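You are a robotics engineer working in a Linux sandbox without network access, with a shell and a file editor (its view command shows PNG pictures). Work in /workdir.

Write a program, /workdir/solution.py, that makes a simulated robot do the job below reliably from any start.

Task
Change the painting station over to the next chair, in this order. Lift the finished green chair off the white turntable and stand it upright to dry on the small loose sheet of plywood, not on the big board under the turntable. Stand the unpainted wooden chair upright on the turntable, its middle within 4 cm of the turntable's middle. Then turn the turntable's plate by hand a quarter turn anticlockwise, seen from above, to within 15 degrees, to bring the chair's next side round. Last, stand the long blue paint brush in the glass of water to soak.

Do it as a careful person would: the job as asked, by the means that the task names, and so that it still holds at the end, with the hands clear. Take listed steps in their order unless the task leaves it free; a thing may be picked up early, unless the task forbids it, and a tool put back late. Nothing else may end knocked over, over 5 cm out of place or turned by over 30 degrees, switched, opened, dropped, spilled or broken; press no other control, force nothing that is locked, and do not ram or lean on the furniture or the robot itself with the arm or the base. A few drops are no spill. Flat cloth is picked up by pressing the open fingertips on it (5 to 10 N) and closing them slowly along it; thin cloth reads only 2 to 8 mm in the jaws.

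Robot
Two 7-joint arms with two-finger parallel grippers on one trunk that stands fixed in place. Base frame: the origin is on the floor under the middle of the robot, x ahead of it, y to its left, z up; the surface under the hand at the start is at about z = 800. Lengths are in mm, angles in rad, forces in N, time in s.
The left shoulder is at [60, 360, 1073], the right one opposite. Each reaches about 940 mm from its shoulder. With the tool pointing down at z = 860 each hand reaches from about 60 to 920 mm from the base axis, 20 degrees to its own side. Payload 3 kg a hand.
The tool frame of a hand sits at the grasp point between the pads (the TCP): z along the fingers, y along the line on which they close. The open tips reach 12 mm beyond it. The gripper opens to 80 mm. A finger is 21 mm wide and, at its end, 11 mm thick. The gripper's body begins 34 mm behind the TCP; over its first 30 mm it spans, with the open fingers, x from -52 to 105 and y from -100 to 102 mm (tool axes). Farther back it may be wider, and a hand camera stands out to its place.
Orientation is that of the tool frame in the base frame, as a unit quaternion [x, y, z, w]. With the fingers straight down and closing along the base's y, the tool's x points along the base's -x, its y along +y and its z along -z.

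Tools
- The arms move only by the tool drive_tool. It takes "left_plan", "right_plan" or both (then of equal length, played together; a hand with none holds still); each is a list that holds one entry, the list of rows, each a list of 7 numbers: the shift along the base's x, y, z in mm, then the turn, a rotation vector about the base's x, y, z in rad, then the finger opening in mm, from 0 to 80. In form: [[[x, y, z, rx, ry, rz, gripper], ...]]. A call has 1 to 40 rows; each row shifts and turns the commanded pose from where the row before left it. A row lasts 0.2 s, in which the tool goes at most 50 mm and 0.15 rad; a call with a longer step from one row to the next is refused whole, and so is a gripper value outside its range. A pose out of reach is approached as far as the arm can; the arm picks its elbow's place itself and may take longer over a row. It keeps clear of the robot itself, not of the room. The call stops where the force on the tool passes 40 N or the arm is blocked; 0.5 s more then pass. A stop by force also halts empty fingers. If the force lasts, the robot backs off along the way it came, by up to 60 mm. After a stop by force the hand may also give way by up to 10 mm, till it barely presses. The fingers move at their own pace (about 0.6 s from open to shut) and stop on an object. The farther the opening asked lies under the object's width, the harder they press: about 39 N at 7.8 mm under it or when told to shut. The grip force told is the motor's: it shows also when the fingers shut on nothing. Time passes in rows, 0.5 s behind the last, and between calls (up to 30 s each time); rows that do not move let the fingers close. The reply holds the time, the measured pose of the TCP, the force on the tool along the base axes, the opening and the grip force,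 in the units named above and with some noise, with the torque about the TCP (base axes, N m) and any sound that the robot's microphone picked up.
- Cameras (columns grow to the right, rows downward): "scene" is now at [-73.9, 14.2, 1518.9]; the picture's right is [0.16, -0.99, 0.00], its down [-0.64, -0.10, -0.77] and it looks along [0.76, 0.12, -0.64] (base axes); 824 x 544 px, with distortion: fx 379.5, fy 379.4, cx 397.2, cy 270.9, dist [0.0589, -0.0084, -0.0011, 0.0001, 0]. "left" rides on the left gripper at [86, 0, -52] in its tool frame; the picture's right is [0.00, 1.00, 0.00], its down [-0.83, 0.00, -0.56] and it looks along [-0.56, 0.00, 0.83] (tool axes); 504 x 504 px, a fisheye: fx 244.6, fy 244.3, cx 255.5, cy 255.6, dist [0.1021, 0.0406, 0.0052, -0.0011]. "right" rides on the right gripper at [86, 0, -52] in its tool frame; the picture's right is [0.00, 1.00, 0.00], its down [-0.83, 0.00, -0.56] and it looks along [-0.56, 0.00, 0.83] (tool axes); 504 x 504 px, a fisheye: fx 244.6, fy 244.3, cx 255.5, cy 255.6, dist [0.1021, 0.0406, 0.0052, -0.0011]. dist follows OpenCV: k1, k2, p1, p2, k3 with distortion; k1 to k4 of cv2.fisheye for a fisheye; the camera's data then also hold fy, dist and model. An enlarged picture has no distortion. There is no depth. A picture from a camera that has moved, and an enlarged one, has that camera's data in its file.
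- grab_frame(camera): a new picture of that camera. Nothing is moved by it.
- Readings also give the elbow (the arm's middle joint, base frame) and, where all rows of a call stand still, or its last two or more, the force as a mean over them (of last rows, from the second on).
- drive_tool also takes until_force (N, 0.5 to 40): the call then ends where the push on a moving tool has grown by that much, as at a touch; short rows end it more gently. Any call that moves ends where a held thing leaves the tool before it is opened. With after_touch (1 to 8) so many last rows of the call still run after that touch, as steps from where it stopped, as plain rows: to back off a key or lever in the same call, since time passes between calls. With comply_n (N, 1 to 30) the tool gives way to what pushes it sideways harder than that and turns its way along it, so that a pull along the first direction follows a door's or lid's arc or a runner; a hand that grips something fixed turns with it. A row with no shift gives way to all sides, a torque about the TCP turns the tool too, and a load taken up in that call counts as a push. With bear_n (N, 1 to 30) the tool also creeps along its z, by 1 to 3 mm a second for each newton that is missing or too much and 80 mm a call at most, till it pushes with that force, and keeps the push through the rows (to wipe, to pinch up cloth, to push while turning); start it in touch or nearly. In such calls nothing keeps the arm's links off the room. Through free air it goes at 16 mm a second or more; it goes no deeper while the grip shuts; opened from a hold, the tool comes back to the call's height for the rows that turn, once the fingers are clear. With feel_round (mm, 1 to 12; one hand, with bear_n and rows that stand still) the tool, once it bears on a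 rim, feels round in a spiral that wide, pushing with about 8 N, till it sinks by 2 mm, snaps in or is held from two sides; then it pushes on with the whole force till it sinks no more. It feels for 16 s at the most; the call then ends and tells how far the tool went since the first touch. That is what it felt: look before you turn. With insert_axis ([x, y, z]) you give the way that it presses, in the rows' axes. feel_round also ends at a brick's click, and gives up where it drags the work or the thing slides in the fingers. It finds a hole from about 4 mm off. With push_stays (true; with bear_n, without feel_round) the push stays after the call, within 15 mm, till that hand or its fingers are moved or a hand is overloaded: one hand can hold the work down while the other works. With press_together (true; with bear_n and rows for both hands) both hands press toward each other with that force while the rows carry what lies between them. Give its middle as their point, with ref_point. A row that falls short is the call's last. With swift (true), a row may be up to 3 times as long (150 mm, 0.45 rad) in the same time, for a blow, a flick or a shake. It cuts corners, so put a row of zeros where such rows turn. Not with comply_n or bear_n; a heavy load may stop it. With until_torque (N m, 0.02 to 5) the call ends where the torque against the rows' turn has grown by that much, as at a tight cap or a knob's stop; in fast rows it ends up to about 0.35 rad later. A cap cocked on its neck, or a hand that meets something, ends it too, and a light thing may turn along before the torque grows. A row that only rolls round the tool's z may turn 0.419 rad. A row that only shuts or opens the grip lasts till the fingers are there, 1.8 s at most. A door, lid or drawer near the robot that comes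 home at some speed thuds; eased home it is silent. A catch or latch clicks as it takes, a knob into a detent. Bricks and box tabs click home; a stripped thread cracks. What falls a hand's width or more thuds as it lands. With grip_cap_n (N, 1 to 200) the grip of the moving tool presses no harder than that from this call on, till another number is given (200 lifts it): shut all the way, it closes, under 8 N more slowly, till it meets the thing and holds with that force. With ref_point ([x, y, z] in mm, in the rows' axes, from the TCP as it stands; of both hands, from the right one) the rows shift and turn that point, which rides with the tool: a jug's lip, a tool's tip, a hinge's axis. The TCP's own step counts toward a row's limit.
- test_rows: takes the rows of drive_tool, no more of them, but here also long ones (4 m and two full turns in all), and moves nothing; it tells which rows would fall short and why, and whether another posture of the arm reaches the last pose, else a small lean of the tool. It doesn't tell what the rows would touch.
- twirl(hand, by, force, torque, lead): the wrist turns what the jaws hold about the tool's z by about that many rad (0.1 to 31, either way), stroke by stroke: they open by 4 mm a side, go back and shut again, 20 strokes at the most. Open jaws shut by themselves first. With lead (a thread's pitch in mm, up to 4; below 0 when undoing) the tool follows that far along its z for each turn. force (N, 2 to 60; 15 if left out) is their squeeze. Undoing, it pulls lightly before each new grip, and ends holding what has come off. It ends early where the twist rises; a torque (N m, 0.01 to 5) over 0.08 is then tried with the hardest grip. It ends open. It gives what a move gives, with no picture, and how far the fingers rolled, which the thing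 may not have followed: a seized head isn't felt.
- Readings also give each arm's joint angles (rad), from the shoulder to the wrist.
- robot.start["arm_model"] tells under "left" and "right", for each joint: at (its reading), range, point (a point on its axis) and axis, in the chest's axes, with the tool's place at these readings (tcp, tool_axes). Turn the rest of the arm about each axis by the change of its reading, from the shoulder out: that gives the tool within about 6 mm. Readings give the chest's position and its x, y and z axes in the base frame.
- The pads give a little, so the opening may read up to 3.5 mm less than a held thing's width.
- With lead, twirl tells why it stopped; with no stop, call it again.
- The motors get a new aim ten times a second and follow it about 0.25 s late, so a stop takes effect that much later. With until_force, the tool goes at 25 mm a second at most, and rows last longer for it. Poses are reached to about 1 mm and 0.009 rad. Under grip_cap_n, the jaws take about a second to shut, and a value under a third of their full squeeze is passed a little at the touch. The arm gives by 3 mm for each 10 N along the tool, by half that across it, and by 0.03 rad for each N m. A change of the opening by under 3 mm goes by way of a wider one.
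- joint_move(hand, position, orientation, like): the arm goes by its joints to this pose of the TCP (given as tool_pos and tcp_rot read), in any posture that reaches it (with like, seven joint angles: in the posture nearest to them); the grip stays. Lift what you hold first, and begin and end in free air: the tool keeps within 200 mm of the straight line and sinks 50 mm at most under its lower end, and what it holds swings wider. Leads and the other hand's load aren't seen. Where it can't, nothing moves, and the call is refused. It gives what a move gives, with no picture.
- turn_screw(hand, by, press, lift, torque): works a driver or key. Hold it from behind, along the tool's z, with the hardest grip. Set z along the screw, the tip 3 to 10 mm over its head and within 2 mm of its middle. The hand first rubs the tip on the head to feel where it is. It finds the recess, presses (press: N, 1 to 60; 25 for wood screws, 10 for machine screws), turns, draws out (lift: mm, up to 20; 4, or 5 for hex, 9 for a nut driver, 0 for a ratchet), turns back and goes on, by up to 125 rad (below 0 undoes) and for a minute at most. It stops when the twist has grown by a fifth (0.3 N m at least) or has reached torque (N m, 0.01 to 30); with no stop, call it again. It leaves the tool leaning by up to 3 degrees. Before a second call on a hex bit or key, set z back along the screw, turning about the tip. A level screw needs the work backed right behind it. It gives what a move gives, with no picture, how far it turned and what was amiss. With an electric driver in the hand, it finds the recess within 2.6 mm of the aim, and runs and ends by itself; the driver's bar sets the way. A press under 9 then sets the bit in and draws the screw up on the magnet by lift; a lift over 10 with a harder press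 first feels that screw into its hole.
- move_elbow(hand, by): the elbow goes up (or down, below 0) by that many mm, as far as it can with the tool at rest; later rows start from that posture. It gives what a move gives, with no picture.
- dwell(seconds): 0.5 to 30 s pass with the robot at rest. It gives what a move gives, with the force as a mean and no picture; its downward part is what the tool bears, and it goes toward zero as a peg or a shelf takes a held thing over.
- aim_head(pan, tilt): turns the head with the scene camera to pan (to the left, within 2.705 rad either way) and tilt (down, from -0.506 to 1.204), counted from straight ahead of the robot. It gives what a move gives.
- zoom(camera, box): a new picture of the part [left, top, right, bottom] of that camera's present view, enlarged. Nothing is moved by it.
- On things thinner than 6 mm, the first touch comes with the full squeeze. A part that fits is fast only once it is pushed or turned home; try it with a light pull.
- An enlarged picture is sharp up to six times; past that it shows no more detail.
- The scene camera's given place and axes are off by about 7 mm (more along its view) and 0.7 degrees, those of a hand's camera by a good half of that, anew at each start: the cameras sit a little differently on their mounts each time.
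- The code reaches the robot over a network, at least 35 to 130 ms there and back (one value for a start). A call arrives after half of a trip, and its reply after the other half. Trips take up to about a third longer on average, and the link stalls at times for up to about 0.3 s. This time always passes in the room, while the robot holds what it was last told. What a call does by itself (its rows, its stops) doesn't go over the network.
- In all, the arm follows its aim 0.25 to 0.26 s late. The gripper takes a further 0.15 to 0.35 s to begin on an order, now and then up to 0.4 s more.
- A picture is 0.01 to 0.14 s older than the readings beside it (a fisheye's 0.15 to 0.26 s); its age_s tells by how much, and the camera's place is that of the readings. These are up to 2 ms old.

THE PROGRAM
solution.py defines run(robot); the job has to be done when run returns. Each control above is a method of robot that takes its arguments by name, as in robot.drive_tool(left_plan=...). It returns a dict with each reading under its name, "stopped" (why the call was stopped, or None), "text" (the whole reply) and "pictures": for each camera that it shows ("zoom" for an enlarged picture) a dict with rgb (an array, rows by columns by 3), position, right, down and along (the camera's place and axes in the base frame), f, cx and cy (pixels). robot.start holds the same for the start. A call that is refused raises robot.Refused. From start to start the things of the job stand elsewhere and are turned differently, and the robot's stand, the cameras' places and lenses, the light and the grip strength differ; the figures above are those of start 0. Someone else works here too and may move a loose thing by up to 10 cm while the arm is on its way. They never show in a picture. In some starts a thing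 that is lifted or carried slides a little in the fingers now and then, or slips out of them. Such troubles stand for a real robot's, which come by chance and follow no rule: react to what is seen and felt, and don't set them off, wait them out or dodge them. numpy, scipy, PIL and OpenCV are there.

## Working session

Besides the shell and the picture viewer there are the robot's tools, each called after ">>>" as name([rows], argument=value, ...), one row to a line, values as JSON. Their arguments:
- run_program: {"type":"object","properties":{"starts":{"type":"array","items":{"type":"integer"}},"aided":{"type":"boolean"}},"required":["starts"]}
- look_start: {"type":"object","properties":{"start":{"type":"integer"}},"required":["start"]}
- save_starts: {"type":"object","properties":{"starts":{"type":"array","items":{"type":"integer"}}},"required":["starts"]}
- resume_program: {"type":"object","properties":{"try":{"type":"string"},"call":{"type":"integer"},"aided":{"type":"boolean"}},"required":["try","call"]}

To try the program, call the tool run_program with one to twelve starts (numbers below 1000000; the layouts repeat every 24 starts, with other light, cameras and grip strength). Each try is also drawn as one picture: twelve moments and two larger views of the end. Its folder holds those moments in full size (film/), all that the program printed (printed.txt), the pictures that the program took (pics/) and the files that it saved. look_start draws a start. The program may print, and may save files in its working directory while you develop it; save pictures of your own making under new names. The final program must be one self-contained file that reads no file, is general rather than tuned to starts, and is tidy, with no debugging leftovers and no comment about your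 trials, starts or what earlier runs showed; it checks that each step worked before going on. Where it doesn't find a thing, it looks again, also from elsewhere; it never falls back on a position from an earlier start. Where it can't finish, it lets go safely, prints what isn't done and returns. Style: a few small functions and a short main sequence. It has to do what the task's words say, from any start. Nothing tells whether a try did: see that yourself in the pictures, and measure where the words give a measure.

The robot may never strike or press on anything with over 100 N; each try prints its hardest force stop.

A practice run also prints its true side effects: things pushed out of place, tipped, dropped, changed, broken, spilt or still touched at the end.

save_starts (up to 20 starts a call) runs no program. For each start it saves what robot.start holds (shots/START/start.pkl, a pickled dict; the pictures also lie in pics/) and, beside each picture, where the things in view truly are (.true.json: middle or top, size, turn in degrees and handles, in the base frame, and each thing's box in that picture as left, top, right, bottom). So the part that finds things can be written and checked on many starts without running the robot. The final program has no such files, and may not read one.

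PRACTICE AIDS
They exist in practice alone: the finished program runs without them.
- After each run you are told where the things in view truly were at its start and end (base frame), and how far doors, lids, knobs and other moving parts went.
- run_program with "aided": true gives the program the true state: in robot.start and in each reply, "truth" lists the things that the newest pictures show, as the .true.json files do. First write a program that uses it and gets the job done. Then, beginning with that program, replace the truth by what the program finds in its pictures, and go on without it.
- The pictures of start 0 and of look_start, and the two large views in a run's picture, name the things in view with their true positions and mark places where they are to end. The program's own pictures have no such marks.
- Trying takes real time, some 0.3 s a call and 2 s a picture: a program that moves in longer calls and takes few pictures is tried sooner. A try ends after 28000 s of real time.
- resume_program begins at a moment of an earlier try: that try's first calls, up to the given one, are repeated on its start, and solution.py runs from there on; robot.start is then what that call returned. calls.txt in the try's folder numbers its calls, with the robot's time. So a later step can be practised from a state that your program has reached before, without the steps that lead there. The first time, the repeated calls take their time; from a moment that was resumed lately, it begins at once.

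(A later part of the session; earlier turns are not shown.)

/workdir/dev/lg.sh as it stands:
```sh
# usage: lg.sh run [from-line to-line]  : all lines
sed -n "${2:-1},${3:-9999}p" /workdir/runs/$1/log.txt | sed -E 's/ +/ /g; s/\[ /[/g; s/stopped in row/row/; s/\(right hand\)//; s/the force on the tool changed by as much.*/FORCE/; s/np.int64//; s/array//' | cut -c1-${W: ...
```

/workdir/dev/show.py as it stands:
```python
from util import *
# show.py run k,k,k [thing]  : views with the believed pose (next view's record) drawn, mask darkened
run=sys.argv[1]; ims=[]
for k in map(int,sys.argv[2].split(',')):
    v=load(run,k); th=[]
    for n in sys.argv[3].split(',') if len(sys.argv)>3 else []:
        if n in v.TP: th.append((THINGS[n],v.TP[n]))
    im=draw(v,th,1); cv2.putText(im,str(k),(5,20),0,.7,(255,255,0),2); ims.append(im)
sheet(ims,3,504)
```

>>> run_program(starts=[228,229,230,231,232,233,234,235,236,237,238,239])

```text
start 228: the program ran to its end; ended at 300 s after 124 calls; force stops 0; side effects: none; picture: runs/037_start228/film.png
truly, at the start (base frame, mm): finished model chair middle [868.0, -314.0, 965.0], turned -137.0 degrees; plywood sheet middle [386.0, 308.0, 804.0], turned -63.0 degrees; small wooden chair middle [679.0, -469.0, 885.0], turned -140.0 degrees; turntable top [924.0, -341.0, 880.0], turned -180.0 degrees; turntable plate middle [924.0, -341.0, 872.0], turned to 0.0 degrees (shut 0.0, open 90.0); blue art brush middle [486.0, -35.0, 805.0], turned 12.0 degrees; rinsing glass middle [483.0, -201.0, 846.0], turned 154.0 degrees; teach arm upper link middle [863.0, 108.0, 927.0], turned to -0.0 degrees (shut 0.0, open 60.0); teach arm fore link middle [854.0, 83.0, 890.0], turned to 0.0 degrees (shut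 0.0, open 100.0)
truly, at the end (base frame, mm): finished model chair middle [383.0, 301.0, 894.0], turned -48.0 degrees; plywood sheet middle [386.0, 308.0, 804.0], turned -63.0 degrees; small wooden chair middle [924.0, -342.0, 965.0], turned 16.0 degrees; turntable top [924.0, -341.0, 880.0], turned -92.0 degrees; turntable plate middle [924.0, -341.0, 872.0], turned to 87.7 degrees (shut 0.0, open 90.0); blue art brush middle [460.0, -231.0, 901.0], turned 59.0 degrees; rinsing glass middle [483.0, -201.0, 846.0], turned 154.0 degrees; teach arm upper link middle [863.0, 108.0, 927.0], turned to -0.0 degrees (shut 0.0, open 60.0); teach arm fore link middle [854.0, 83.0, 890.0], turned to 0.0 degrees (shut 0.0, open 100.0); teach arm hand middle [849.0, 99.0, 838.0], turned to 0.0 degrees (shut 0.0, open 110.0); lid of the green paint middle [570.0, 295.0, 845.0], turned 180.0 degrees; teach arm swivel middle [887.0, 133.0, 884.0], turned to -0.0 degrees (shut 0.0, open -45.0)
truly, parts that move: turntable plate turns from 0 (shut) to 90 (open) degrees: 0 at the start, 0 to 87.8 on the way, 87.7 at the end; teach arm upper link turns from 0 (shut) to 60 (open) degrees: -0 at the start, -0 to -0 on the way, -0 at the end; teach arm fore link turns from 0 (shut) to 100 (open) degrees: 0 at the start, 0 to 0 on the way, 0 at the end; teach arm hand turns from 0 (shut) to 110 (open) degrees: 0 at the start, 0 to 0 on the way, 0 at the end; teach arm swivel turns from 0 (shut) to -45 (open) degrees: -0 at the start, -0 to -0 on the way, -0 at the end; turntable knob turns from -135 (shut) to 135 (open) degrees: -0 at the start, -0 to -0 on the way, -0 at the end; power switch turns from 0 (shut) to 28 (open) degrees: 0 at the start, 0 to 0 on the way, 0 at the end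; yellow play button slides from 0 (shut) to 1 (open) mm: -0 at the start, -0 to -0 on the way, -0 at the end
Done: stand the green chair on the plywood sheet
Done: stand the wooden chair on the turntable
Done: turn the plate a quarter turn
Done: stand the brush in the glass

start 229: the program ran to its end; ended at 584 s after 222 calls; force stops 0; side effects: none; picture: runs/037_start229/film.png
truly, at the start (base frame, mm): finished model chair middle [977.0, -339.0, 965.0], turned 122.0 degrees; plywood sheet middle [350.0, 224.0, 804.0], turned -176.0 degrees; small wooden chair middle [619.0, -460.0, 885.0], turned 148.0 degrees; turntable top [924.0, -391.0, 880.0], turned -180.0 degrees; turntable plate middle [924.0, -391.0, 872.0], turned to 0.0 degrees (shut 0.0, open 90.0); blue art brush middle [334.0, -461.0, 805.0], turned 6.0 degrees; rinsing glass middle [501.0, -282.0, 846.0], turned 85.0 degrees; lid of the green paint middle [570.0, 245.0, 845.0], turned 180.0 degrees
truly, at the end (base frame, mm): finished model chair middle [347.0, 231.0, 894.0], turned -146.0 degrees; plywood sheet middle [350.0, 224.0, 804.0], turned -176.0 degrees; small wooden chair middle [923.0, -391.0, 965.0], turned 29.0 degrees; turntable top [924.0, -391.0, 880.0], turned -94.0 degrees; turntable plate middle [924.0, -391.0, 872.0], turned to 86.1 degrees (shut 0.0, open 90.0); blue art brush middle [482.0, -315.0, 900.0], turned 61.0 degrees; rinsing glass middle [501.0, -282.0, 846.0], turned 85.0 degrees; teach arm fore link middle [854.0, 33.0, 890.0], turned to 0.0 degrees (shut 0.0, open 100.0); teach arm upper link middle [863.0, 58.0, 927.0], turned to -0.0 degrees (shut 0.0, open 60.0); teach arm hand middle [849.0, 49.0, 838.0], turned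 to 0.0 degrees (shut 0.0, open 110.0); teach arm swivel middle [887.0, 83.0, 884.0], turned to -0.0 degrees (shut 0.0, open -45.0)
truly, parts that move: turntable plate turns from 0 (shut) to 90 (open) degrees: 0 at the start, -0.4 to 86.3 on the way, 86.1 at the end; teach arm upper link turns from 0 (shut) to 60 (open) degrees: -0 at the start, -0 to -0 on the way, -0 at the end; teach arm fore link turns from 0 (shut) to 100 (open) degrees: 0 at the start, 0 to 0 on the way, 0 at the end; teach arm hand turns from 0 (shut) to 110 (open) degrees: 0 at the start, 0 to 0 on the way, 0 at the end; teach arm swivel turns from 0 (shut) to -45 (open) degrees: -0 at the start, -0 to -0 on the way, -0 at the end; turntable knob turns from -135 (shut) to 135 (open) degrees: -0 at the start, -0 to -0 on the way, -0 at the end; power switch turns from 0 (shut) to 28 (open) degrees: 0 at the start, 0 to 0 on the way, 0 at the end; yellow play button slides from 0 (shut) to 1 (open) mm: -0 at the start, -0 to -0 on the way, -0 at the end
Trying again: the green chair is not where it was
Done: stand the green chair on the plywood sheet
Done: stand the wooden chair on the turntable
Done: turn the plate a quarter turn
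Trying again: the hand was stopped: stopped in row 24 (right hand): the held thing left the tool; the commanded pose is now the measured one
Trying again: the hand was stopped: stopped in row 11 (right hand): the held thing left the tool; the commanded pose is now the measured one
Done: stand the brush in the glass

start 230: the program ran to its end; ended at 299 s after 124 calls; force stops 0; side effects: none; picture: runs/037_start230/film.png
truly, at the start (base frame, mm): finished model chair middle [861.0, -255.0, 965.0], turned -170.0 degrees; plywood sheet middle [450.0, 110.0, 804.0], turned 172.0 degrees; small wooden chair middle [623.0, -354.0, 885.0], turned 137.0 degrees; turntable top [873.0, -341.0, 880.0], turned 180.0 degrees; turntable plate middle [873.0, -341.0, 872.0], turned to 0.0 degrees (shut 0.0, open 90.0); blue art brush middle [416.0, -65.0, 805.0], turned -2.0 degrees; rinsing glass middle [224.0, -164.0, 846.0], turned -1.0 degrees; teach arm upper link middle [813.0, 108.0, 927.0], turned to -0.0 degrees (shut 0.0, open 60.0); teach arm fore link middle [804.0, 82.0, 890.0], turned to 0.0 degrees (shut 0.0, open 100.0); teach arm swivel middle [837.0, 132.0, 884.0], turned to -0.0 degrees (shut 0.0, open -45.0); teach arm hand middle [799.0, 98.0, 838.0], turned to 0.0 degrees (shut 0.0, open 110.0); lid of the blue paint middle [600.0, 295.0, 845.0], turned 180.0 degrees; lid of the green paint middle [520.0, 295.0, 845.0], turned 180.0 degrees; lid of the red paint middle [680.0, 295.0, 845.0], turned 180.0 degrees; pot of blue paint middle [600.0, 295.0, 823.0], turned 180.0 degrees; pot of green paint middle [520.0, 295.0, 823.0], turned 180.0 degrees
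truly, at the end (base frame, mm): finished model chair middle [454.0, 120.0, 894.0], turned -172.0 degrees; plywood sheet middle [450.0, 110.0, 804.0], turned 172.0 degrees; small wooden chair middle [872.0, -341.0, 965.0], turned -64.0 degrees; turntable plate middle [873.0, -341.0, 872.0], turned to 88.2 degrees (shut 0.0, open 90.0); blue art brush middle [190.0, -180.0, 901.0], turned 25.0 degrees; rinsing glass middle [224.0, -164.0, 846.0], turned -1.0 degrees
truly, parts that move: turntable plate turns from 0 (shut) to 90 (open) degrees: 0 at the start, 0 to 88.2 on the way, 88.2 at the end; teach arm upper link turns from 0 (shut) to 60 (open) degrees: -0 at the start, -0 to -0 on the way, -0 at the end; teach arm fore link turns from 0 (shut) to 100 (open) degrees: 0 at the start, 0 to 0 on the way, 0 at the end; teach arm swivel turns from 0 (shut) to -45 (open) degrees: -0 at the start, -0 to -0 on the way, -0 at the end; teach arm hand turns from 0 (shut) to 110 (open) degrees: 0 at the start, 0 to 0 on the way, 0 at the end; turntable knob turns from -135 (shut) to 135 (open) degrees: -0 at the start, -0 to -0 on the way, -0 at the end; yellow play button slides from 0 (shut) to 1 (open) mm: -0 at the start, -0 to -0 on the way, -0 at the end
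Done: stand the green chair on the plywood sheet
Done: stand the wooden chair on the turntable
Done: turn the plate a quarter turn
Done: stand the brush in the glass

start 231: the program ran to its end; ended at 276 s after 117 calls; force stops 0; side effects: none; picture: runs/037_start231/film.png
truly, at the start (base frame, mm): finished model chair middle [927.0, -389.0, 965.0], turned -174.0 degrees; plywood sheet middle [494.0, 111.0, 804.0], turned 125.0 degrees; small wooden chair middle [677.0, -415.0, 885.0], turned -156.0 degrees; turntable top [924.0, -341.0, 880.0], turned -180.0 degrees; turntable plate middle [924.0, -341.0, 872.0], turned to 0.0 degrees (shut 0.0, open 90.0); blue art brush middle [406.0, -404.0, 805.0], turned 10.0 degrees; rinsing glass middle [310.0, -244.0, 846.0], turned -93.0 degrees
truly, at the end (base frame, mm): finished model chair middle [501.0, 115.0, 894.0], turned 172.0 degrees; plywood sheet middle [494.0, 111.0, 804.0], turned 125.0 degrees; small wooden chair middle [922.0, -341.0, 965.0], turned 30.0 degrees; turntable top [924.0, -341.0, 880.0], turned -90.0 degrees; turntable plate middle [924.0, -341.0, 872.0], turned to 89.5 degrees (shut 0.0, open 90.0); blue art brush middle [273.0, -250.0, 901.0], turned 5.0 degrees; rinsing glass middle [310.0, -244.0, 846.0], turned -93.0 degrees
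truly, parts that move: turntable plate turns from 0 (shut) to 90 (open) degrees: 0 at the start, -0.2 to 89.6 on the way, 89.5 at the end; teach arm upper link turns from 0 (shut) to 60 (open) degrees: -0 at the start, -0 to -0 on the way, -0 at the end; teach arm fore link turns from 0 (shut) to 100 (open) degrees: 0 at the start, 0 to 0 on the way, 0 at the end; teach arm hand turns from 0 (shut) to 110 (open) degrees: 0 at the start, 0 to 0 on the way, 0 at the end; teach arm swivel turns from 0 (shut) to -45 (open) degrees: -0 at the start, -0 to -0 on the way, -0 at the end; turntable knob turns from -135 (shut) to 135 (open) degrees: -0 at the start, -0 to -0 on the way, -0 at the end; yellow play button slides from 0 (shut) to 1 (open) mm: -0 at the start, -0 to -0 on the way, -0 at the end
Done: stand the green chair on the plywood sheet
Done: stand the wooden chair on the turntable
Done: turn the plate a quarter turn
Done: stand the brush in the glass

start 232: the program ran to its end; ended at 739 s after 275 calls; force stops 0; side effects: none; picture: runs/037_start232/film.png
truly, at the start (base frame, mm): finished model chair middle [969.0, -377.0, 965.0], turned -120.0 degrees; plywood sheet middle [435.0, 11.0, 804.0], turned -42.0 degrees; small wooden chair middle [702.0, -476.0, 885.0], turned 69.0 degrees; turntable top [923.0, -391.0, 880.0], turned 180.0 degrees; turntable plate middle [923.0, -391.0, 872.0], turned to 0.0 degrees (shut 0.0, open 90.0); blue art brush middle [340.0, -424.0, 805.0], turned 139.0 degrees; rinsing glass middle [494.0, -346.0, 846.0], turned 62.0 degrees; lid of the green paint middle [570.0, 245.0, 845.0], turned 180.0 degrees; pot of green paint middle [570.0, 245.0, 823.0], turned 180.0 degrees; lid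 of the blue paint middle [650.0, 245.0, 845.0], turned 180.0 degrees; teach arm upper link middle [863.0, 58.0, 927.0], turned to -0.0 degrees (shut 0.0, open 60.0); pot of blue paint middle [650.0, 245.0, 823.0], turned 180.0 degrees; teach arm fore link middle [854.0, 32.0, 890.0], turned to 0.0 degrees (shut 0.0, open 100.0)
truly, at the end (base frame, mm): finished model chair middle [438.0, 9.0, 894.0], turned 18.0 degrees; plywood sheet middle [435.0, 11.0, 804.0], turned -42.0 degrees; small wooden chair middle [921.0, -392.0, 965.0], turned -60.0 degrees; turntable top [923.0, -391.0, 880.0], turned -95.0 degrees; turntable plate middle [923.0, -391.0, 872.0], turned to 85.5 degrees (shut 0.0, open 90.0); blue art brush middle [464.0, -369.0, 901.0], turned 40.0 degrees; rinsing glass middle [494.0, -346.0, 846.0], turned 62.0 degrees; teach arm fore link middle [854.0, 32.0, 890.0], turned to 0.0 degrees (shut 0.0, open 100.0); teach arm upper link middle [863.0, 58.0, 927.0], turned to -0.0 degrees (shut 0.0, open 60.0)
truly, parts that move: turntable plate turns from 0 (shut) to 90 (open) degrees: 0 at the start, -0.4 to 85.6 on the way, 85.5 at the end; teach arm upper link turns from 0 (shut) to 60 (open) degrees: -0 at the start, -0 to -0 on the way, -0 at the end; teach arm fore link turns from 0 (shut) to 100 (open) degrees: 0 at the start, 0 to 0 on the way, 0 at the end; teach arm hand turns from 0 (shut) to 110 (open) degrees: 0 at the start, 0 to 0 on the way, 0 at the end; teach arm swivel turns from 0 (shut) to -45 (open) degrees: -0 at the start, -0 to -0 on the way, -0 at the end; turntable knob turns from -135 (shut) to 135 (open) degrees: -0 at the start, -0 to -0 on the way, -0 at the end; yellow play button slides from 0 (shut) to 1 (open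) mm: -0 at the start, -0 to -0 on the way, -0 at the end; power switch turns from 0 (shut) to 28 (open) degrees: 0 at the start, 0 to 0 on the way, 0 at the end
Trying again: the hand was stopped: stopped in row 6 (right hand): the held thing left the tool; the commanded pose is now the measured one
Done: stand the green chair on the plywood sheet
Trying again: the hand was stopped: stopped in row 22 (right hand): the held thing left the tool; the commanded pose is now the measured one
Done: stand the wooden chair on the turntable
Done: turn the plate a quarter turn
Trying again: there is no way to set the brush down
Trying again: there is no way to set the brush down
Done: stand the brush in the glass

start 233: the program ran to its end; ended at 283 s after 124 calls; force stops 0; side effects: none; picture: runs/037_start233/film.png
truly, at the start (base frame, mm): finished model chair middle [917.0, -345.0, 965.0], turned -11.0 degrees; plywood sheet middle [426.0, 226.0, 804.0], turned 90.0 degrees; small wooden chair middle [669.0, -425.0, 885.0], turned -77.0 degrees; turntable top [924.0, -391.0, 880.0], turned -180.0 degrees; turntable plate middle [924.0, -391.0, 872.0], turned to 0.0 degrees (shut 0.0, open 90.0); blue art brush middle [416.0, -419.0, 805.0], turned 83.0 degrees; rinsing glass middle [458.0, 2.0, 846.0], turned 135.0 degrees; lid of the green paint middle [570.0, 245.0, 845.0], turned 180.0 degrees; teach arm upper link middle [863.0, 58.0, 927.0], turned to -0.0 degrees (shut 0.0, open 60.0); lid of the blue paint middle [650.0, 245.0, 845.0], turned 180.0 degrees; teach arm fore link middle [854.0, 33.0, 890.0], turned to 0.0 degrees (shut 0.0, open 100.0); pot of green paint middle [570.0, 245.0, 823.0], turned 180.0 degrees
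truly, at the end (base frame, mm): finished model chair middle [431.0, 219.0, 894.0], turned 46.0 degrees; plywood sheet middle [426.0, 226.0, 804.0], turned 90.0 degrees; small wooden chair middle [925.0, -392.0, 965.0], turned 26.0 degrees; turntable top [924.0, -391.0, 880.0], turned -94.0 degrees; turntable plate middle [924.0, -391.0, 872.0], turned to 86.1 degrees (shut 0.0, open 90.0); blue art brush middle [422.0, 14.0, 901.0], turned -19.0 degrees; rinsing glass middle [458.0, 2.0, 846.0], turned 135.0 degrees; grey elbow wire middle [855.0, 44.0, 946.0]; red elbow wire middle [857.0, 48.0, 947.0]; green elbow wire middle [857.0, 50.0, 941.0]; teach arm upper link middle [863.0, 58.0, 927.0], turned to -0.0 degrees (shut 0.0, open 60.0); lid of the green paint middle [570.0, 245.0, 845.0], turned 180.0 degrees; teach arm fore link middle [854.0, 33.0, 890.0], turned to 0.0 degrees (shut 0.0, open 100.0); lid of the blue paint middle [650.0, 245.0, 845.0], turned 180.0 degrees; pot of green paint middle [570.0, 245.0, 823.0], turned 180.0 degrees; red wrist wire middle [840.0, 44.0, 848.0]
truly, parts that move: turntable plate turns from 0 (shut) to 90 (open) degrees: 0 at the start, 0 to 86.2 on the way, 86.1 at the end; teach arm upper link turns from 0 (shut) to 60 (open) degrees: -0 at the start, -0 to -0 on the way, -0 at the end; teach arm fore link turns from 0 (shut) to 100 (open) degrees: 0 at the start, 0 to 0 on the way, 0 at the end; teach arm hand turns from 0 (shut) to 110 (open) degrees: 0 at the start, 0 to 0 on the way, 0 at the end; teach arm swivel turns from 0 (shut) to -45 (open) degrees: -0 at the start, -0 to -0 on the way, -0 at the end; turntable knob turns from -135 (shut) to 135 (open) degrees: -0 at the start, -0 to -0 on the way, -0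 at the end; yellow play button slides from 0 (shut) to 1 (open) mm: -0 at the start, -0 to -0 on the way, -0 at the end; power switch turns from 0 (shut) to 28 (open) degrees: 0 at the start, 0 to 0 on the way, 0 at the end
Done: stand the green chair on the plywood sheet
Done: stand the wooden chair on the turntable
Done: turn the plate a quarter turn
Done: stand the brush in the glass

start 234: the program ran to its end; ended at 302 s after 130 calls; force stops 0; side effects: none; picture: runs/037_start234/film.png
truly, at the start (base frame, mm): finished model chair middle [958.0, -354.0, 965.0], turned -39.0 degrees; plywood sheet middle [299.0, 202.0, 804.0], turned 23.0 degrees; small wooden chair middle [698.0, -445.0, 885.0], turned -45.0 degrees; turntable top [874.0, -341.0, 880.0], turned 180.0 degrees; turntable plate middle [874.0, -341.0, 872.0], turned to -0.0 degrees (shut 0.0, open 90.0); blue art brush middle [351.0, -333.0, 805.0], turned 20.0 degrees; rinsing glass middle [459.0, -66.0, 846.0], turned -70.0 degrees; teach arm upper link middle [813.0, 108.0, 927.0], turned to -0.0 degrees (shut 0.0, open 60.0); teach arm fore link middle [804.0, 83.0, 890.0], turned to 0.0 degrees (shut 0.0, open 100.0); lid of the green paint middle [520.0, 295.0, 845.0], turned 180.0 degrees
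truly, at the end (base frame, mm): finished model chair middle [303.0, 194.0, 894.0], turned 39.0 degrees; plywood sheet middle [299.0, 202.0, 804.0], turned 23.0 degrees; small wooden chair middle [875.0, -342.0, 965.0], turned 41.0 degrees; turntable top [874.0, -341.0, 880.0], turned -91.0 degrees; turntable plate middle [874.0, -341.0, 872.0], turned to 89.4 degrees (shut 0.0, open 90.0); blue art brush middle [431.0, -41.0, 901.0], turned -43.0 degrees; rinsing glass middle [459.0, -66.0, 846.0], turned -70.0 degrees; lid of the green paint middle [520.0, 295.0, 845.0], turned 180.0 degrees; pot of green paint middle [520.0, 295.0, 823.0], turned 180.0 degrees; lid of the blue paint middle [600.0, 295.0, 845.0], turned 180.0 degrees; pot of blue paint middle [600.0, 295.0, 823.0], turned 180.0 degrees
truly, parts that move: turntable plate turns from 0 (shut) to 90 (open) degrees: -0 at the start, -0 to 89.4 on the way, 89.4 at the end; teach arm upper link turns from 0 (shut) to 60 (open) degrees: -0 at the start, -0 to -0 on the way, -0 at the end; teach arm fore link turns from 0 (shut) to 100 (open) degrees: 0 at the start, 0 to 0 on the way, 0 at the end; teach arm swivel turns from 0 (shut) to -45 (open) degrees: -0 at the start, -0 to -0 on the way, -0 at the end; teach arm hand turns from 0 (shut) to 110 (open) degrees: 0 at the start, 0 to 0 on the way, 0 at the end; turntable knob turns from -135 (shut) to 135 (open) degrees: -0 at the start, -0 to -0 on the way, -0 at the end; yellow play button slides from 0 (shut) to 1 (open) mm: -0 at the start, -0 to -0 on the way, -0 at the end
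Done: stand the green chair on the plywood sheet
Done: stand the wooden chair on the turntable
Done: turn the plate a quarter turn
Done: stand the brush in the glass

start 235: the program ran to its end; ended at 245 s after 105 calls; force stops 0; side effects: none; picture: runs/037_start235/film.png
truly, at the start (base frame, mm): finished model chair middle [943.0, -333.0, 965.0], turned 8.0 degrees; plywood sheet middle [429.0, 147.0, 804.0], turned 83.0 degrees; small wooden chair middle [671.0, -419.0, 885.0], turned 53.0 degrees; turntable top [973.0, -341.0, 880.0], turned 180.0 degrees; turntable plate middle [973.0, -341.0, 872.0], turned to 0.0 degrees (shut 0.0, open 90.0); blue art brush middle [496.0, -353.0, 805.0], turned 105.0 degrees; rinsing glass middle [490.0, -104.0, 846.0], turned -170.0 degrees
truly, at the end (base frame, mm): finished model chair middle [434.0, 149.0, 894.0], turned 113.0 degrees; plywood sheet middle [429.0, 147.0, 804.0], turned 83.0 degrees; small wooden chair middle [974.0, -342.0, 965.0], turned 148.0 degrees; turntable plate middle [973.0, -341.0, 872.0], turned to 86.7 degrees (shut 0.0, open 90.0); blue art brush middle [454.0, -95.0, 901.0], turned -14.0 degrees; rinsing glass middle [490.0, -104.0, 846.0], turned -170.0 degrees; grey elbow wire middle [905.0, 94.0, 946.0]; red elbow wire middle [907.0, 98.0, 947.0]; green elbow wire middle [907.0, 99.0, 941.0]; teach arm fore link middle [904.0, 82.0, 890.0], turned to 0.0 degrees (shut 0.0, open 100.0); teach arm upper link middle [913.0, 108.0, 927.0], turned to -0.0 degrees (shut 0.0, open 60.0)
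truly, parts that move: turntable plate turns from 0 (shut) to 90 (open) degrees: 0 at the start, -0.1 to 86.9 on the way, 86.7 at the end; teach arm upper link turns from 0 (shut) to 60 (open) degrees: -0 at the start, -0 to -0 on the way, -0 at the end; teach arm fore link turns from 0 (shut) to 100 (open) degrees: 0 at the start, 0 to 0 on the way, 0 at the end; teach arm hand turns from 0 (shut) to 110 (open) degrees: 0 at the start, 0 to 0 on the way, 0 at the end; teach arm swivel turns from 0 (shut) to -45 (open) degrees: -0 at the start, -0 to -0 on the way, -0 at the end; turntable knob turns from -135 (shut) to 135 (open) degrees: -0 at the start, -0 to -0 on the way, -0 at the end; yellow play button slides from 0 (shut) to 1 (open) mm: -0 at the start, -0 to -0 on the way, -0 at the end; power switch turns from 0 (shut) to 28 (open) degrees: 0 at the start, 0 to 0 on the way, 0 at the end
Done: stand the green chair on the plywood sheet
Done: stand the wooden chair on the turntable
Done: turn the plate a quarter turn
Done: stand the brush in the glass

start 236: the program ran to its end; ended at 378 s after 172 calls; force stops 0; side effects: none; picture: runs/037_start236/film.png
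truly, at the start (base frame, mm): finished model chair middle [993.0, -338.0, 965.0], turned -92.0 degrees; plywood sheet middle [381.0, 180.0, 804.0], turned 98.0 degrees; small wooden chair middle [597.0, -388.0, 885.0], turned 146.0 degrees; turntable top [924.0, -391.0, 880.0], turned -180.0 degrees; turntable plate middle [924.0, -391.0, 872.0], turned to 0.0 degrees (shut 0.0, open 90.0); blue art brush middle [427.0, -472.0, 805.0], turned -138.0 degrees; rinsing glass middle [448.0, -143.0, 846.0], turned 108.0 degrees; lid of the green paint middle [570.0, 245.0, 845.0], turned 180.0 degrees; teach arm upper link middle [863.0, 58.0, 927.0], turned to -0.0 degrees (shut 0.0, open 60.0); lid of the blue paint middle [650.0, 245.0, 845.0], turned 180.0 degrees; pot of green paint middle [570.0, 245.0, 823.0], turned 180.0 degrees; teach arm fore link middle [854.0, 33.0, 890.0], turned to 0.0 degrees (shut 0.0, open 100.0)
truly, at the end (base frame, mm): finished model chair middle [373.0, 178.0, 894.0], turned -67.0 degrees; plywood sheet middle [381.0, 180.0, 804.0], turned 98.0 degrees; small wooden chair middle [924.0, -392.0, 965.0], turned 30.0 degrees; turntable top [924.0, -391.0, 880.0], turned -90.0 degrees; turntable plate middle [924.0, -391.0, 872.0], turned to 89.7 degrees (shut 0.0, open 90.0); blue art brush middle [419.0, -119.0, 900.0], turned -41.0 degrees; rinsing glass middle [448.0, -143.0, 846.0], turned 109.0 degrees
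truly, parts that move: turntable plate turns from 0 (shut) to 90 (open) degrees: 0 at the start, -0.1 to 89.7 on the way, 89.7 at the end; teach arm upper link turns from 0 (shut) to 60 (open) degrees: -0 at the start, -0 to -0 on the way, -0 at the end; teach arm fore link turns from 0 (shut) to 100 (open) degrees: 0 at the start, 0 to 0 on the way, 0 at the end; teach arm swivel turns from 0 (shut) to -45 (open) degrees: -0 at the start, -0 to -0 on the way, -0 at the end; teach arm hand turns from 0 (shut) to 110 (open) degrees: 0 at the start, 0 to 0 on the way, 0 at the end; turntable knob turns from -135 (shut) to 135 (open) degrees: -0 at the start, -0 to -0 on the way, -0 at the end; yellow play button slides from 0 (shut) to 1 (open) mm: -0 at the start, -0 to -0 on the way, -0 at the end; power switch turns from 0 (shut) to 28 (open) degrees: 0 at the start, 0 to 0 on the way, 0 at the end
Done: stand the green chair on the plywood sheet
Done: stand the wooden chair on the turntable
Done: turn the plate a quarter turn
Trying again: the hand was stopped: stopped in row 11 (right hand): the held thing left the tool; the commanded pose is now the measured one
Trying again: the hand was stopped: stopped in row 1 (right hand): the held thing left the tool; the commanded pose is now the measured one
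Done: stand the brush in the glass

start 237: the program ran to its end; ended at 310 s after 131 calls; force stops 0; side effects: none; picture: runs/037_start237/film.png
truly, at the start (base frame, mm): finished model chair middle [933.0, -290.0, 965.0], turned -91.0 degrees; plywood sheet middle [399.0, 164.0, 804.0], turned -81.0 degrees; small wooden chair middle [797.0, -427.0, 885.0], turned -166.0 degrees; turntable top [974.0, -341.0, 880.0], turned -180.0 degrees; turntable plate middle [974.0, -341.0, 872.0], turned to 0.0 degrees (shut 0.0, open 90.0); blue art brush middle [524.0, -115.0, 805.0], turned -30.0 degrees; rinsing glass middle [543.0, -329.0, 846.0], turned -132.0 degrees; lid of the green paint middle [620.0, 295.0, 845.0], turned 180.0 degrees; pot of green paint middle [620.0, 295.0, 823.0], turned 180.0 degrees; lid of the blue paint middle [700.0, 295.0, 845.0], turned 180.0 degrees
truly, at the end (base frame, mm): finished model chair middle [385.0, 165.0, 894.0], turned -80.0 degrees; plywood sheet middle [399.0, 164.0, 804.0], turned -81.0 degrees; small wooden chair middle [970.0, -339.0, 965.0], turned -17.0 degrees; turntable top [974.0, -341.0, 880.0], turned -91.0 degrees; turntable plate middle [974.0, -341.0, 872.0], turned to 89.4 degrees (shut 0.0, open 90.0); blue art brush middle [522.0, -360.0, 901.0], turned 58.0 degrees; rinsing glass middle [543.0, -329.0, 846.0], turned -132.0 degrees
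truly, parts that move: turntable plate turns from 0 (shut) to 90 (open) degrees: 0 at the start, 0 to 89.5 on the way, 89.4 at the end; teach arm fore link turns from 0 (shut) to 100 (open) degrees: 0 at the start, 0 to 0 on the way, 0 at the end; teach arm upper link turns from 0 (shut) to 60 (open) degrees: -0 at the start, -0 to -0 on the way, -0 at the end; turntable knob turns from -135 (shut) to 135 (open) degrees: -0 at the start, -0 to -0 on the way, -0 at the end; yellow play button slides from 0 (shut) to 1 (open) mm: -0 at the start, -0 to -0 on the way, -0 at the end; power switch turns from 0 (shut) to 28 (open) degrees: 0 at the start, 0 to 0 on the way, 0 at the end; teach arm hand turns from 0 (shut) to 110 (open) degrees: 0 at the start, 0 to 0 on the way, 0 at the end; teach arm swivel turns from 0 (shut) to -45 (open) degrees: -0 at the start, -0 to -0 on the way, -0 at the end
Done: stand the green chair on the plywood sheet
Done: stand the wooden chair on the turntable
Done: turn the plate a quarter turn
Trying again: the hand was stopped: stopped in row 7 (right hand): the held thing left the tool; the commanded pose is now the measured one
Done: stand the brush in the glass

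start 238: the program ran to its end; ended at 362 s after 145 calls; force stops 0; side effects: none; picture: runs/037_start238/film.png
truly, at the start (base frame, mm): finished model chair middle [931.0, -263.0, 965.0], turned -16.0 degrees; plywood sheet middle [438.0, 131.0, 804.0], turned 167.0 degrees; small wooden chair middle [679.0, -350.0, 885.0], turned -141.0 degrees; turntable top [923.0, -341.0, 880.0], turned 180.0 degrees; turntable plate middle [923.0, -341.0, 872.0], turned to 0.0 degrees (shut 0.0, open 90.0); blue art brush middle [323.0, -196.0, 805.0], turned -56.0 degrees; rinsing glass middle [505.0, -266.0, 846.0], turned -100.0 degrees; teach arm upper link middle [863.0, 108.0, 927.0], turned to -0.0 degrees (shut 0.0, open 60.0); teach arm fore link middle [854.0, 82.0, 890.0], turned to 0.0 degrees (shut 0.0, open 100.0); lid of the green paint middle [570.0, 295.0, 845.0], turned 180.0 degrees; lid of the blue paint middle [650.0, 295.0, 845.0], turned 180.0 degrees; teach arm swivel middle [887.0, 132.0, 884.0], turned to -0.0 degrees (shut 0.0, open -45.0)
truly, at the end (base frame, mm): finished model chair middle [441.0, 124.0, 894.0], turned 32.0 degrees; plywood sheet middle [438.0, 131.0, 804.0], turned 167.0 degrees; small wooden chair middle [923.0, -342.0, 965.0], turned 30.0 degrees; turntable top [923.0, -341.0, 880.0], turned -90.0 degrees; turntable plate middle [923.0, -341.0, 872.0], turned to 89.6 degrees (shut 0.0, open 90.0); blue art brush middle [488.0, -299.0, 901.0], turned 60.0 degrees; rinsing glass middle [505.0, -266.0, 846.0], turned -100.0 degrees; teach arm fore link middle [854.0, 82.0, 890.0], turned to 0.0 degrees (shut 0.0, open 100.0); teach arm upper link middle [863.0, 108.0, 927.0], turned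 to -0.0 degrees (shut 0.0, open 60.0); teach arm hand middle [849.0, 98.0, 838.0], turned to 0.0 degrees (shut 0.0, open 110.0)
truly, parts that move: turntable plate turns from 0 (shut) to 90 (open) degrees: 0 at the start, -0.1 to 89.6 on the way, 89.6 at the end; teach arm upper link turns from 0 (shut) to 60 (open) degrees: -0 at the start, -0 to -0 on the way, -0 at the end; teach arm fore link turns from 0 (shut) to 100 (open) degrees: 0 at the start, 0 to 0 on the way, 0 at the end; teach arm swivel turns from 0 (shut) to -45 (open) degrees: -0 at the start, -0 to -0 on the way, -0 at the end; teach arm hand turns from 0 (shut) to 110 (open) degrees: 0 at the start, 0 to 0 on the way, 0 at the end; turntable knob turns from -135 (shut) to 135 (open) degrees: -0 at the start, -0 to -0 on the way, -0 at the end; yellow play button slides from 0 (shut) to 1 (open) mm: -0 at the start, -0 to -0 on the way, -0 at the end; power switch turns from 0 (shut) to 28 (open) degrees: 0 at the start, 0 to 0 on the way, 0 at the end
Done: stand the green chair on the plywood sheet
Done: stand the wooden chair on the turntable
Done: turn the plate a quarter turn
Trying again: there is no way to set the brush down
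Done: stand the brush in the glass

start 239: the program ran to its end; ended at 349 s after 155 calls; force stops 0; side effects: none; picture: runs/037_start239/film.png
truly, at the start (base frame, mm): finished model chair middle [976.0, -414.0, 965.0], turned 49.0 degrees; plywood sheet middle [381.0, 35.0, 804.0], turned -131.0 degrees; small wooden chair middle [664.0, -503.0, 885.0], turned 3.0 degrees; turntable top [924.0, -391.0, 880.0], turned -180.0 degrees; turntable plate middle [924.0, -391.0, 872.0], turned to 0.0 degrees (shut 0.0, open 90.0); blue art brush middle [374.0, -459.0, 805.0], turned -171.0 degrees; rinsing glass middle [298.0, -259.0, 846.0], turned -33.0 degrees; lid of the green paint middle [570.0, 245.0, 845.0], turned 180.0 degrees; pot of green paint middle [570.0, 245.0, 823.0], turned 180.0 degrees; lid of the blue paint middle [650.0, 245.0, 845.0], turned 180.0 degrees; teach arm upper link middle [863.0, 58.0, 927.0], turned to -0.0 degrees (shut 0.0, open 60.0); teach arm fore link middle [854.0, 33.0, 890.0], turned to 0.0 degrees (shut 0.0, open 100.0)
truly, at the end (base frame, mm): finished model chair middle [378.0, 29.0, 894.0], turned -11.0 degrees; plywood sheet middle [381.0, 35.0, 804.0], turned -131.0 degrees; small wooden chair middle [924.0, -392.0, 965.0], turned 132.0 degrees; turntable top [924.0, -391.0, 880.0], turned -93.0 degrees; turntable plate middle [924.0, -391.0, 872.0], turned to 87.1 degrees (shut 0.0, open 90.0); blue art brush middle [261.0, -255.0, 901.0], turned -4.0 degrees; rinsing glass middle [298.0, -259.0, 846.0], turned -33.0 degrees; lid of the green paint middle [570.0, 245.0, 845.0], turned 180.0 degrees
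truly, parts that move: turntable plate turns from 0 (shut) to 90 (open) degrees: 0 at the start, 0 to 87.2 on the way, 87.1 at the end; teach arm upper link turns from 0 (shut) to 60 (open) degrees: -0 at the start, -0 to -0 on the way, -0 at the end; teach arm fore link turns from 0 (shut) to 100 (open) degrees: 0 at the start, 0 to 0 on the way, 0 at the end; turntable knob turns from -135 (shut) to 135 (open) degrees: -0 at the start, -0 to -0 on the way, -0 at the end; teach arm hand turns from 0 (shut) to 110 (open) degrees: 0 at the start, 0 to 0 on the way, 0 at the end; teach arm swivel turns from 0 (shut) to -45 (open) degrees: -0 at the start, -0 to -0 on the way, -0 at the end
Trying again: the hand was stopped: stopped in row 23 (right hand): the held thing left the tool; the commanded pose is now the measured one
Done: stand the green chair on the plywood sheet
Done: stand the wooden chair on the turntable
Done: turn the plate a quarter turn
Done: stand the brush in the glass
```

```bash
cd /workdir; for s in 238 232; do n=$(grep -n "PLAN brush" runs/037_start$s/log.txt | head -1 | cut -d: -f1); echo == $s; W=150 sh dev/lg.sh 037_start$s $n | grep -vE "joint r|VIEW" | grep -E "PLAN|brush|glass|SAY|pick|put|FORCE|w [3-8]\.[0-9] *$" | head -64; done
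```

```text
== 238
[505] PLAN brush to board ((55), 6, ([28. , 0. , 11.3]), 'z', [-0.14, 0.22, -0.97])
[530] track brush True 0.89 [323.9 -192.8 803.6] yaw -56.4 tilt 0.0
[538] track brush True 0.81 [320.7 -189.8 803.6] yaw -56.9 tilt 0.0
[548] #98 drive r t 257.6 [337. -212. 814.4] F [0. -0.1 0.3] w 34.2 {'until_force': 2.2} row 18 : FORCE
[551] #100 drive r t 260.6 [336.1 -212. 814.5] F [0.6 -0.9 0.5] w 7.7 
[551] pick ok
[557] put RAISED Failed('there is no way to set the brush down')
[557] SAY Trying again: there is no way to set the brush down
[563] #101 drive r t 266.1 [335.7 -212.9 875.9] F [0. 0. 0.9] w 7.7 
[568] #102 drive r t 269.4 [381.2 -90.1 874. ] F [-0.2 0.9 -0.6] w 7.7 
[574] #105 drive r t 271.7 [380.2 -89.3 874.2] F [0.5 0.7 0. ] w 7.7 
[583] #107 drive r t 280.0 [382.4 -90.8 814.2] F [0.3 0.2 -0.1] w 7.7 {'until_force': 2.2} row 28 : FORCE
[593] put ok
[601] search brush 150 0.88 [362.3 -88.6 803.6] yaw -1.0 tilt 0.0
[602] track glass True 1.26 [506. -263.2 800. ] yaw 0.0 tilt 0.0
[605] PLAN brush to glass ((4), 6, ([-44. , 0. , 11.3]), 'z', [-0.26, 0.0, -0.97])
[619] track brush True 0.98 [364. -91.8 803.6] yaw -0.7 tilt 0.0
[626] track brush True 1.00 [364.3 -91.3 803.6] yaw -0.2 tilt 0.0
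[634] #127 drive r t 320.8 [320.5 -90.8 814.2] F [-0.5 0.2 -0.1] w 33.8 {'until_force': 2.2} row 19 : FORCE
[637] #129 drive r t 323.8 [320.8 -91. 814.8] F [0.4 -0.1 0.3] w 5.0 
[637] pick ok
[641] #130 drive r t 328.1 [320.9 -91.8 959.5] F [0.5 0.2 -0.3] w 5.0 
[645] #131 drive r t 332.7 [431.7 -173. 1094.6] F [0. -0.1 -0.4] w 5.0 
[649] track glass True 0.42 [506.6 -267.9 800. ] yaw 0.0 tilt 0.0
[652] #134 drive r t 337.1 [491. -290.5 1095.7] F [-1. 0.9 0. ] w 5.0 
[663] #136 drive r t 348.9 [495.6 -291. 962.1] F [0.3 0. 1. ] w 5.0 {'until_force': 2.2} row 26 : FORCE
[672] put ok
[678] search brush 150 0.95 [489.4 -300.2 901.8] yaw 59.5 tilt 56.0
[679] track glass True 1.14 [506. -266. 800.] yaw 0.0 tilt 0.0
[679] SAY Done: stand the brush in the glass
== 232
[892] PLAN brush to glass ((0), 6, ([-37., 0., 9.]), 'z', [0.0, 0.0, -1.0])
[899] track glass True 1.24 [491.6 -346.9 800. ] yaw 0.0 tilt 0.0
[900] track brush True 0.98 [339.3 -426. 803.6] yaw 139.3 tilt 0.0
[905] track brush True 0.97 [336.6 -425.5 803.6] yaw 139.3 tilt 0.0
[909] #164 drive r t 459.2 [364.6 -450.1 812. ] F [-0.2 -0.4 0.2] w 33.6 {'until_force': 2.2} row 16 : FORCE
[911] #166 drive r t 462.3 [364.6 -450.4 813. ] F [-1.2 -0.1 0.5] w 5.8 
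[911] pick ok
[912] put RAISED Failed('there is no way to set the brush down')
[912] SAY Trying again: there is no way to set the brush down
[913] put RAISED Failed('there is no way to set the brush down')
[915] #167 drive r t 464.8 [364.6 -450.5 813. ] F [-0.1 -0.3 0.1] w 5.8 {'until_force': 2.5} row 2 : FORCE
[923] search brush 150 0.97 [338.6 -428.9 803.6] yaw 139.6 tilt 0.0
[924] track glass True 1.25 [491.5 -346.5 800. ] yaw 0.0 tilt 0.0
[927] PLAN brush to glass ((0), 6, ([-37., 0., 9.]), 'z', [0.0, 0.0, -1.0])
[933] track glass True 1.24 [491.2 -346.7 800. ] yaw 0.0 tilt 0.0
[933] track brush True 0.98 [337.4 -428.2 803.6] yaw 139.2 tilt 0.0
[938] track brush True 0.99 [335.4 -428.4 803.6] yaw 139.3 tilt 0.0
[943] #182 drive r t 497.2 [364.2 -453.3 812. ] F [0.2 0. 0.1] w 34.4 {'until_force': 2.2} row 18 : FORCE
[945] #184 drive r t 500.1 [364.2 -453.5 813.2] F [-0.9 0.1 0.6] w 5.3 
[945] pick ok
[946] put RAISED Failed('there is no way to set the brush down')
[946] SAY Trying again: there is no way to set the brush down
[946] put RAISED Failed('there is no way to set the brush down')
[948] #185 drive r t 502.9 [364.2 -453.6 812.8] F [-1. -0.4 1.4] w 5.3 {'until_force': 2.5} row 2 : FORCE
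[958] search brush 150 0.98 [335.1 -430.4 803.6] yaw 140.2 tilt 0.0
[958] track glass True 1.24 [491.8 -347.3 800. ] yaw 0.0 tilt 0.0
[965] PLAN brush to glass ((33), 6, ([-13. , 0. , 11.3]), 'z', [-0.2, 0.17, -0.97])
[975] track glass True 1.24 [492. -346.5 800. ] yaw 0.0 tilt 0.0
[975] track brush True 0.92 [334.5 -429.7 803.6] yaw 139.7 tilt 0.0
[980] track brush True 1.00 [333.8 -430.2 803.6] yaw 140.2 tilt 0.0
[985] #204 drive r t 545.1 [343.5 -438.1 814.3] F [-0.1 -0.1 -0.8] w 34.5 {'until_force': 2.2} row 16 : FORCE
[987] #206 drive r t 548.0 [343.4 -438.3 815.4] F [0.7 -1. -0.2] w 6.3 
[987] pick ok
[991] #207 drive r t 552.5 [343.6 -438.8 958.8] F [-0.6 -0.7 -0.5] w 5.7 
[998] #208 drive r t 561.1 [586.7 -282.3 1070.7] F [0.7 1. -0.9] w 6.2 
[1003] track glass True 1.07 [491.4 -346.5 800. ] yaw 0.0 tilt 0.0
[1007] #211 drive r t 567.1 [468.9 -325. 1070.4] F [0.3 -0.3 -0.3] w 6.2 
[1016] #213 drive r t 578.1 [469.3 -325.8 932.7] F [-0.1 0.4 0.6] w 6.2 {'until_force': 2.2} row 20 : FORCE
[1023] put ok
[1028] search brush 150 0.93 [392.8 -321.1 803.6] yaw 112.3 tilt 0.0
[1029] track glass True 1.14 [492.5 -347.3 800. ] yaw 0.0 tilt 0.0
[1066] PLAN brush to board ((50), 6, ([35., 0., 9.]), 'z', [0.0, 0.0, -1.0])
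[1085] track glass True 1.20 [491.7 -346.3 800. ] yaw 0.0 tilt 0.0
[1085] track brush True 0.99 [392.1 -319.5 803.6] yaw 111.4 tilt 0.0
[1090] track brush True 0.97 [392. -316.7 803.6] yaw 111.3 tilt 0.0
[1095] #231 drive r t 638.0 [380.4 -284.8 812.2] F [0. 0.1 0.5] w 33.6 {'until_force': 2.2} row 16 : FORCE
[1097] #233 drive r t 641.1 [380.2 -284.8 813. ] F [-0.7 -0.4 -0.7] w 7.6 
[1097] pick ok
[1100] #234 drive r t 644.8 [379.6 -285.1 943.1] F [0.4 0.5 0.4] w 8.3 
[1103] #235 drive r t 648.6 [693.7 -140.6 955.5] F [0. 0.3 -0.8] w 8.3 
[1106] track glass True 0.68 [495.4 -344.3 800. ] yaw 0.0 tilt 0.0
[1108] #238 drive r t 651.5 [694.1 -141.5 954.2] F [0. 0.2 0. ] w 8.3 
[1118] #240 drive r t 663.4 [694.9 -141.6 821.7] F [0.1 0.7 -0.2] w 8.3 {'until_force': 2.2} row 28 : FORCE
[1125] put ok
[1130] search brush 150 0.79 [733.9 -142.3 812.6] yaw -179.6 tilt 0.0
[1133] PLAN brush to glass ((30), 6, ([-20., 0., 9.]), 'z', [0.0, 0.0, -1.0])
[1139] track brush True 0.76 [730.7 -142.1 812.6] yaw -179.4 tilt 0.0
[1144] track brush True 0.88 [729.1 -141.9 812.6] yaw -179.3 tilt 0.0
[1148] #257 drive r t 696.8 [749.5 -142. 821. ] F [0.1 0.2 0.7] w 33.7 {'until_force': 2.2} row 16 : FORCE
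[1150] #259 drive r t 699.7 [748.9 -141.7 822.1] F [0.2 0.8 1.5] w 6.4 
[1150] pick ok
[1154] #260 drive r t 703.6 [749. -142.9 958.1] F [-0.8 -0.4 1.2] w 6.4 
[1160] #261 drive r t 710.8 [459.2 -233.1 1072.2] F [-0.6 -0.4 -0.9] w 6.4 
[1163] track glass True 1.25 [491.9 -346.4 800. ] yaw 0.0 tilt 0.0
```

```bash
cd /workdir; W=170 sh dev/lg.sh 037_start232 | grep -A16 "#204 " | grep -E "VIEW|#20[78]"; W=170 sh dev/lg.sh 037_start232 | grep -B8 "#204 " | grep VIEW;  W=170 sh dev/lg.sh 037_start232 | grep -A12 "#213 " | grep VIEW; W=170 sh dev/lg.sh 028_start208 | grep -A22 "PLAN brush"
```

```text
[991] #207 drive r t 552.5 [343.6 -438.8 958.8] F [-0.6 -0.7 -0.5] w 5.7 
[998] #208 drive r t 561.1 [586.7 -282.3 1070.7] F [0.7 1. -0.9] w 6.2 
[1001] #210 VIEW 41 q [0.08, 0.37, -0.15, 1.61, 0.51, 1.87, -2.56]
[1019] #215 VIEW 42 q [0.04, 0.21, -0.16, 2.2, 0.45, 1.48, -2.78]
[974] #199 VIEW 39 q [-0.35, -0.6, 0.0, 2.57, 0.09, 1.41, 0.32]
[980] #202 VIEW 40 q [-0.33, -0.21, 0.0, 2.84, 0.13, 0.77, 0.26]
[1019] #215 VIEW 42 q [0.04, 0.21, -0.16, 2.2, 0.45, 1.48, -2.78]
[1027] #222 VIEW 43 q [-0.02, -0.24, 0.0, 2.1, 0.07, 1.4, -2.65]
[528] PLAN brush to glass ((0), 6, ([-37., 0., 9.]), 'z', [0.0, 0.0, -1.0])
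[532] #77 joint r t 221.5 [562.4 -446.3 1180.6] F [0.3 1.2 -0.7] w 79.5 
[534] #78 joint r t 223.3 [342.3 -414.9 1141.7] F [-0.1 0.2 -0.4] w 79.5 
[535] #79 joint r t 225.2 [372.3 -445.7 1082. ] F [-1. 0.8 -0.6] w 79.5 
[538] #81 VIEW 15 q [-0.16, -0.74, -0.1, 2.7, -0.07, 1.17, -2.66]
[539] track plywood sheet True 0.75 [436.7 18.4 800. ] yaw -42.0 tilt 0.0
[541] track glass True 1.19 [495.1 -344.3 800. ] yaw 0.0 tilt 0.0
[547] track green chair True 0.59 [434. 21.5 894. ] yaw -148.5 tilt 0.0
[548] track brush True 0.95 [342.2 -422.8 803.6] yaw 139.2 tilt 0.0
[551] #82 drive r t 232.6 [369.7 -445.6 883.7] F [0.7 -0.8 -0.9] w 34.5 
[554] #84 VIEW 16 q [-0.13, -0.29, -0.18, 2.97, -0.11, 0.46, -2.63]
[556] track brush True 0.98 [340.7 -423.2 803.6] yaw 139.4 tilt 0.0
[558] #85 drive r t 238.4 [367.3 -448.3 819.7] F [-0.1 0. 1.2] w 34.5 {'until_force': 3} 
[560] #86 drive r t 241.7 [370.2 -446.8 812. ] F [-0.5 0. -0.6] w 34.5 {'until_force': 2.2} row 13 : FORCE
[561] #87 drive r t 242.5 [369.8 -447.6 812.8] F [0. 0.3 -0.1] w 34.5 
[562] #88 drive r t 244.7 [369.8 -447.5 812.8] F [-0.1 0.7 0.5] w 5.4 
[562] pick ok
[569] #89 drive r t 248.9 [368.4 -447.1 957. ] F [0.6 0. -0.5] w 5.4 
[574] #90 drive r t 254.7 [455. -234. 1090.] F [-0.1 0.5 -0.6] w 5.1 
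[577] #92 VIEW 17 q [-0.1, 0.46, 0.67, 1.66, -0.38, 2.4, -0.07]
[577] track glass True 1.14 [494.5 -345.8 800. ] yaw 0.0 tilt 0.0
[580] #93 drive r t 258.6 [473.7 -363.8 1088.7] F [-0.4 0.1 0.5] w 5.1 
[585] #94 drive r t 264.6 [473.7 -363.8 984.5] F [0.1 0.1 -0.3] w 5.1 {'until_force': 3} 
```

```bash
cd /workdir/dev; OMP_NUM_THREADS=1 python3 show.py 037_start232 40,41,42,43
```

```text
(no output)
```

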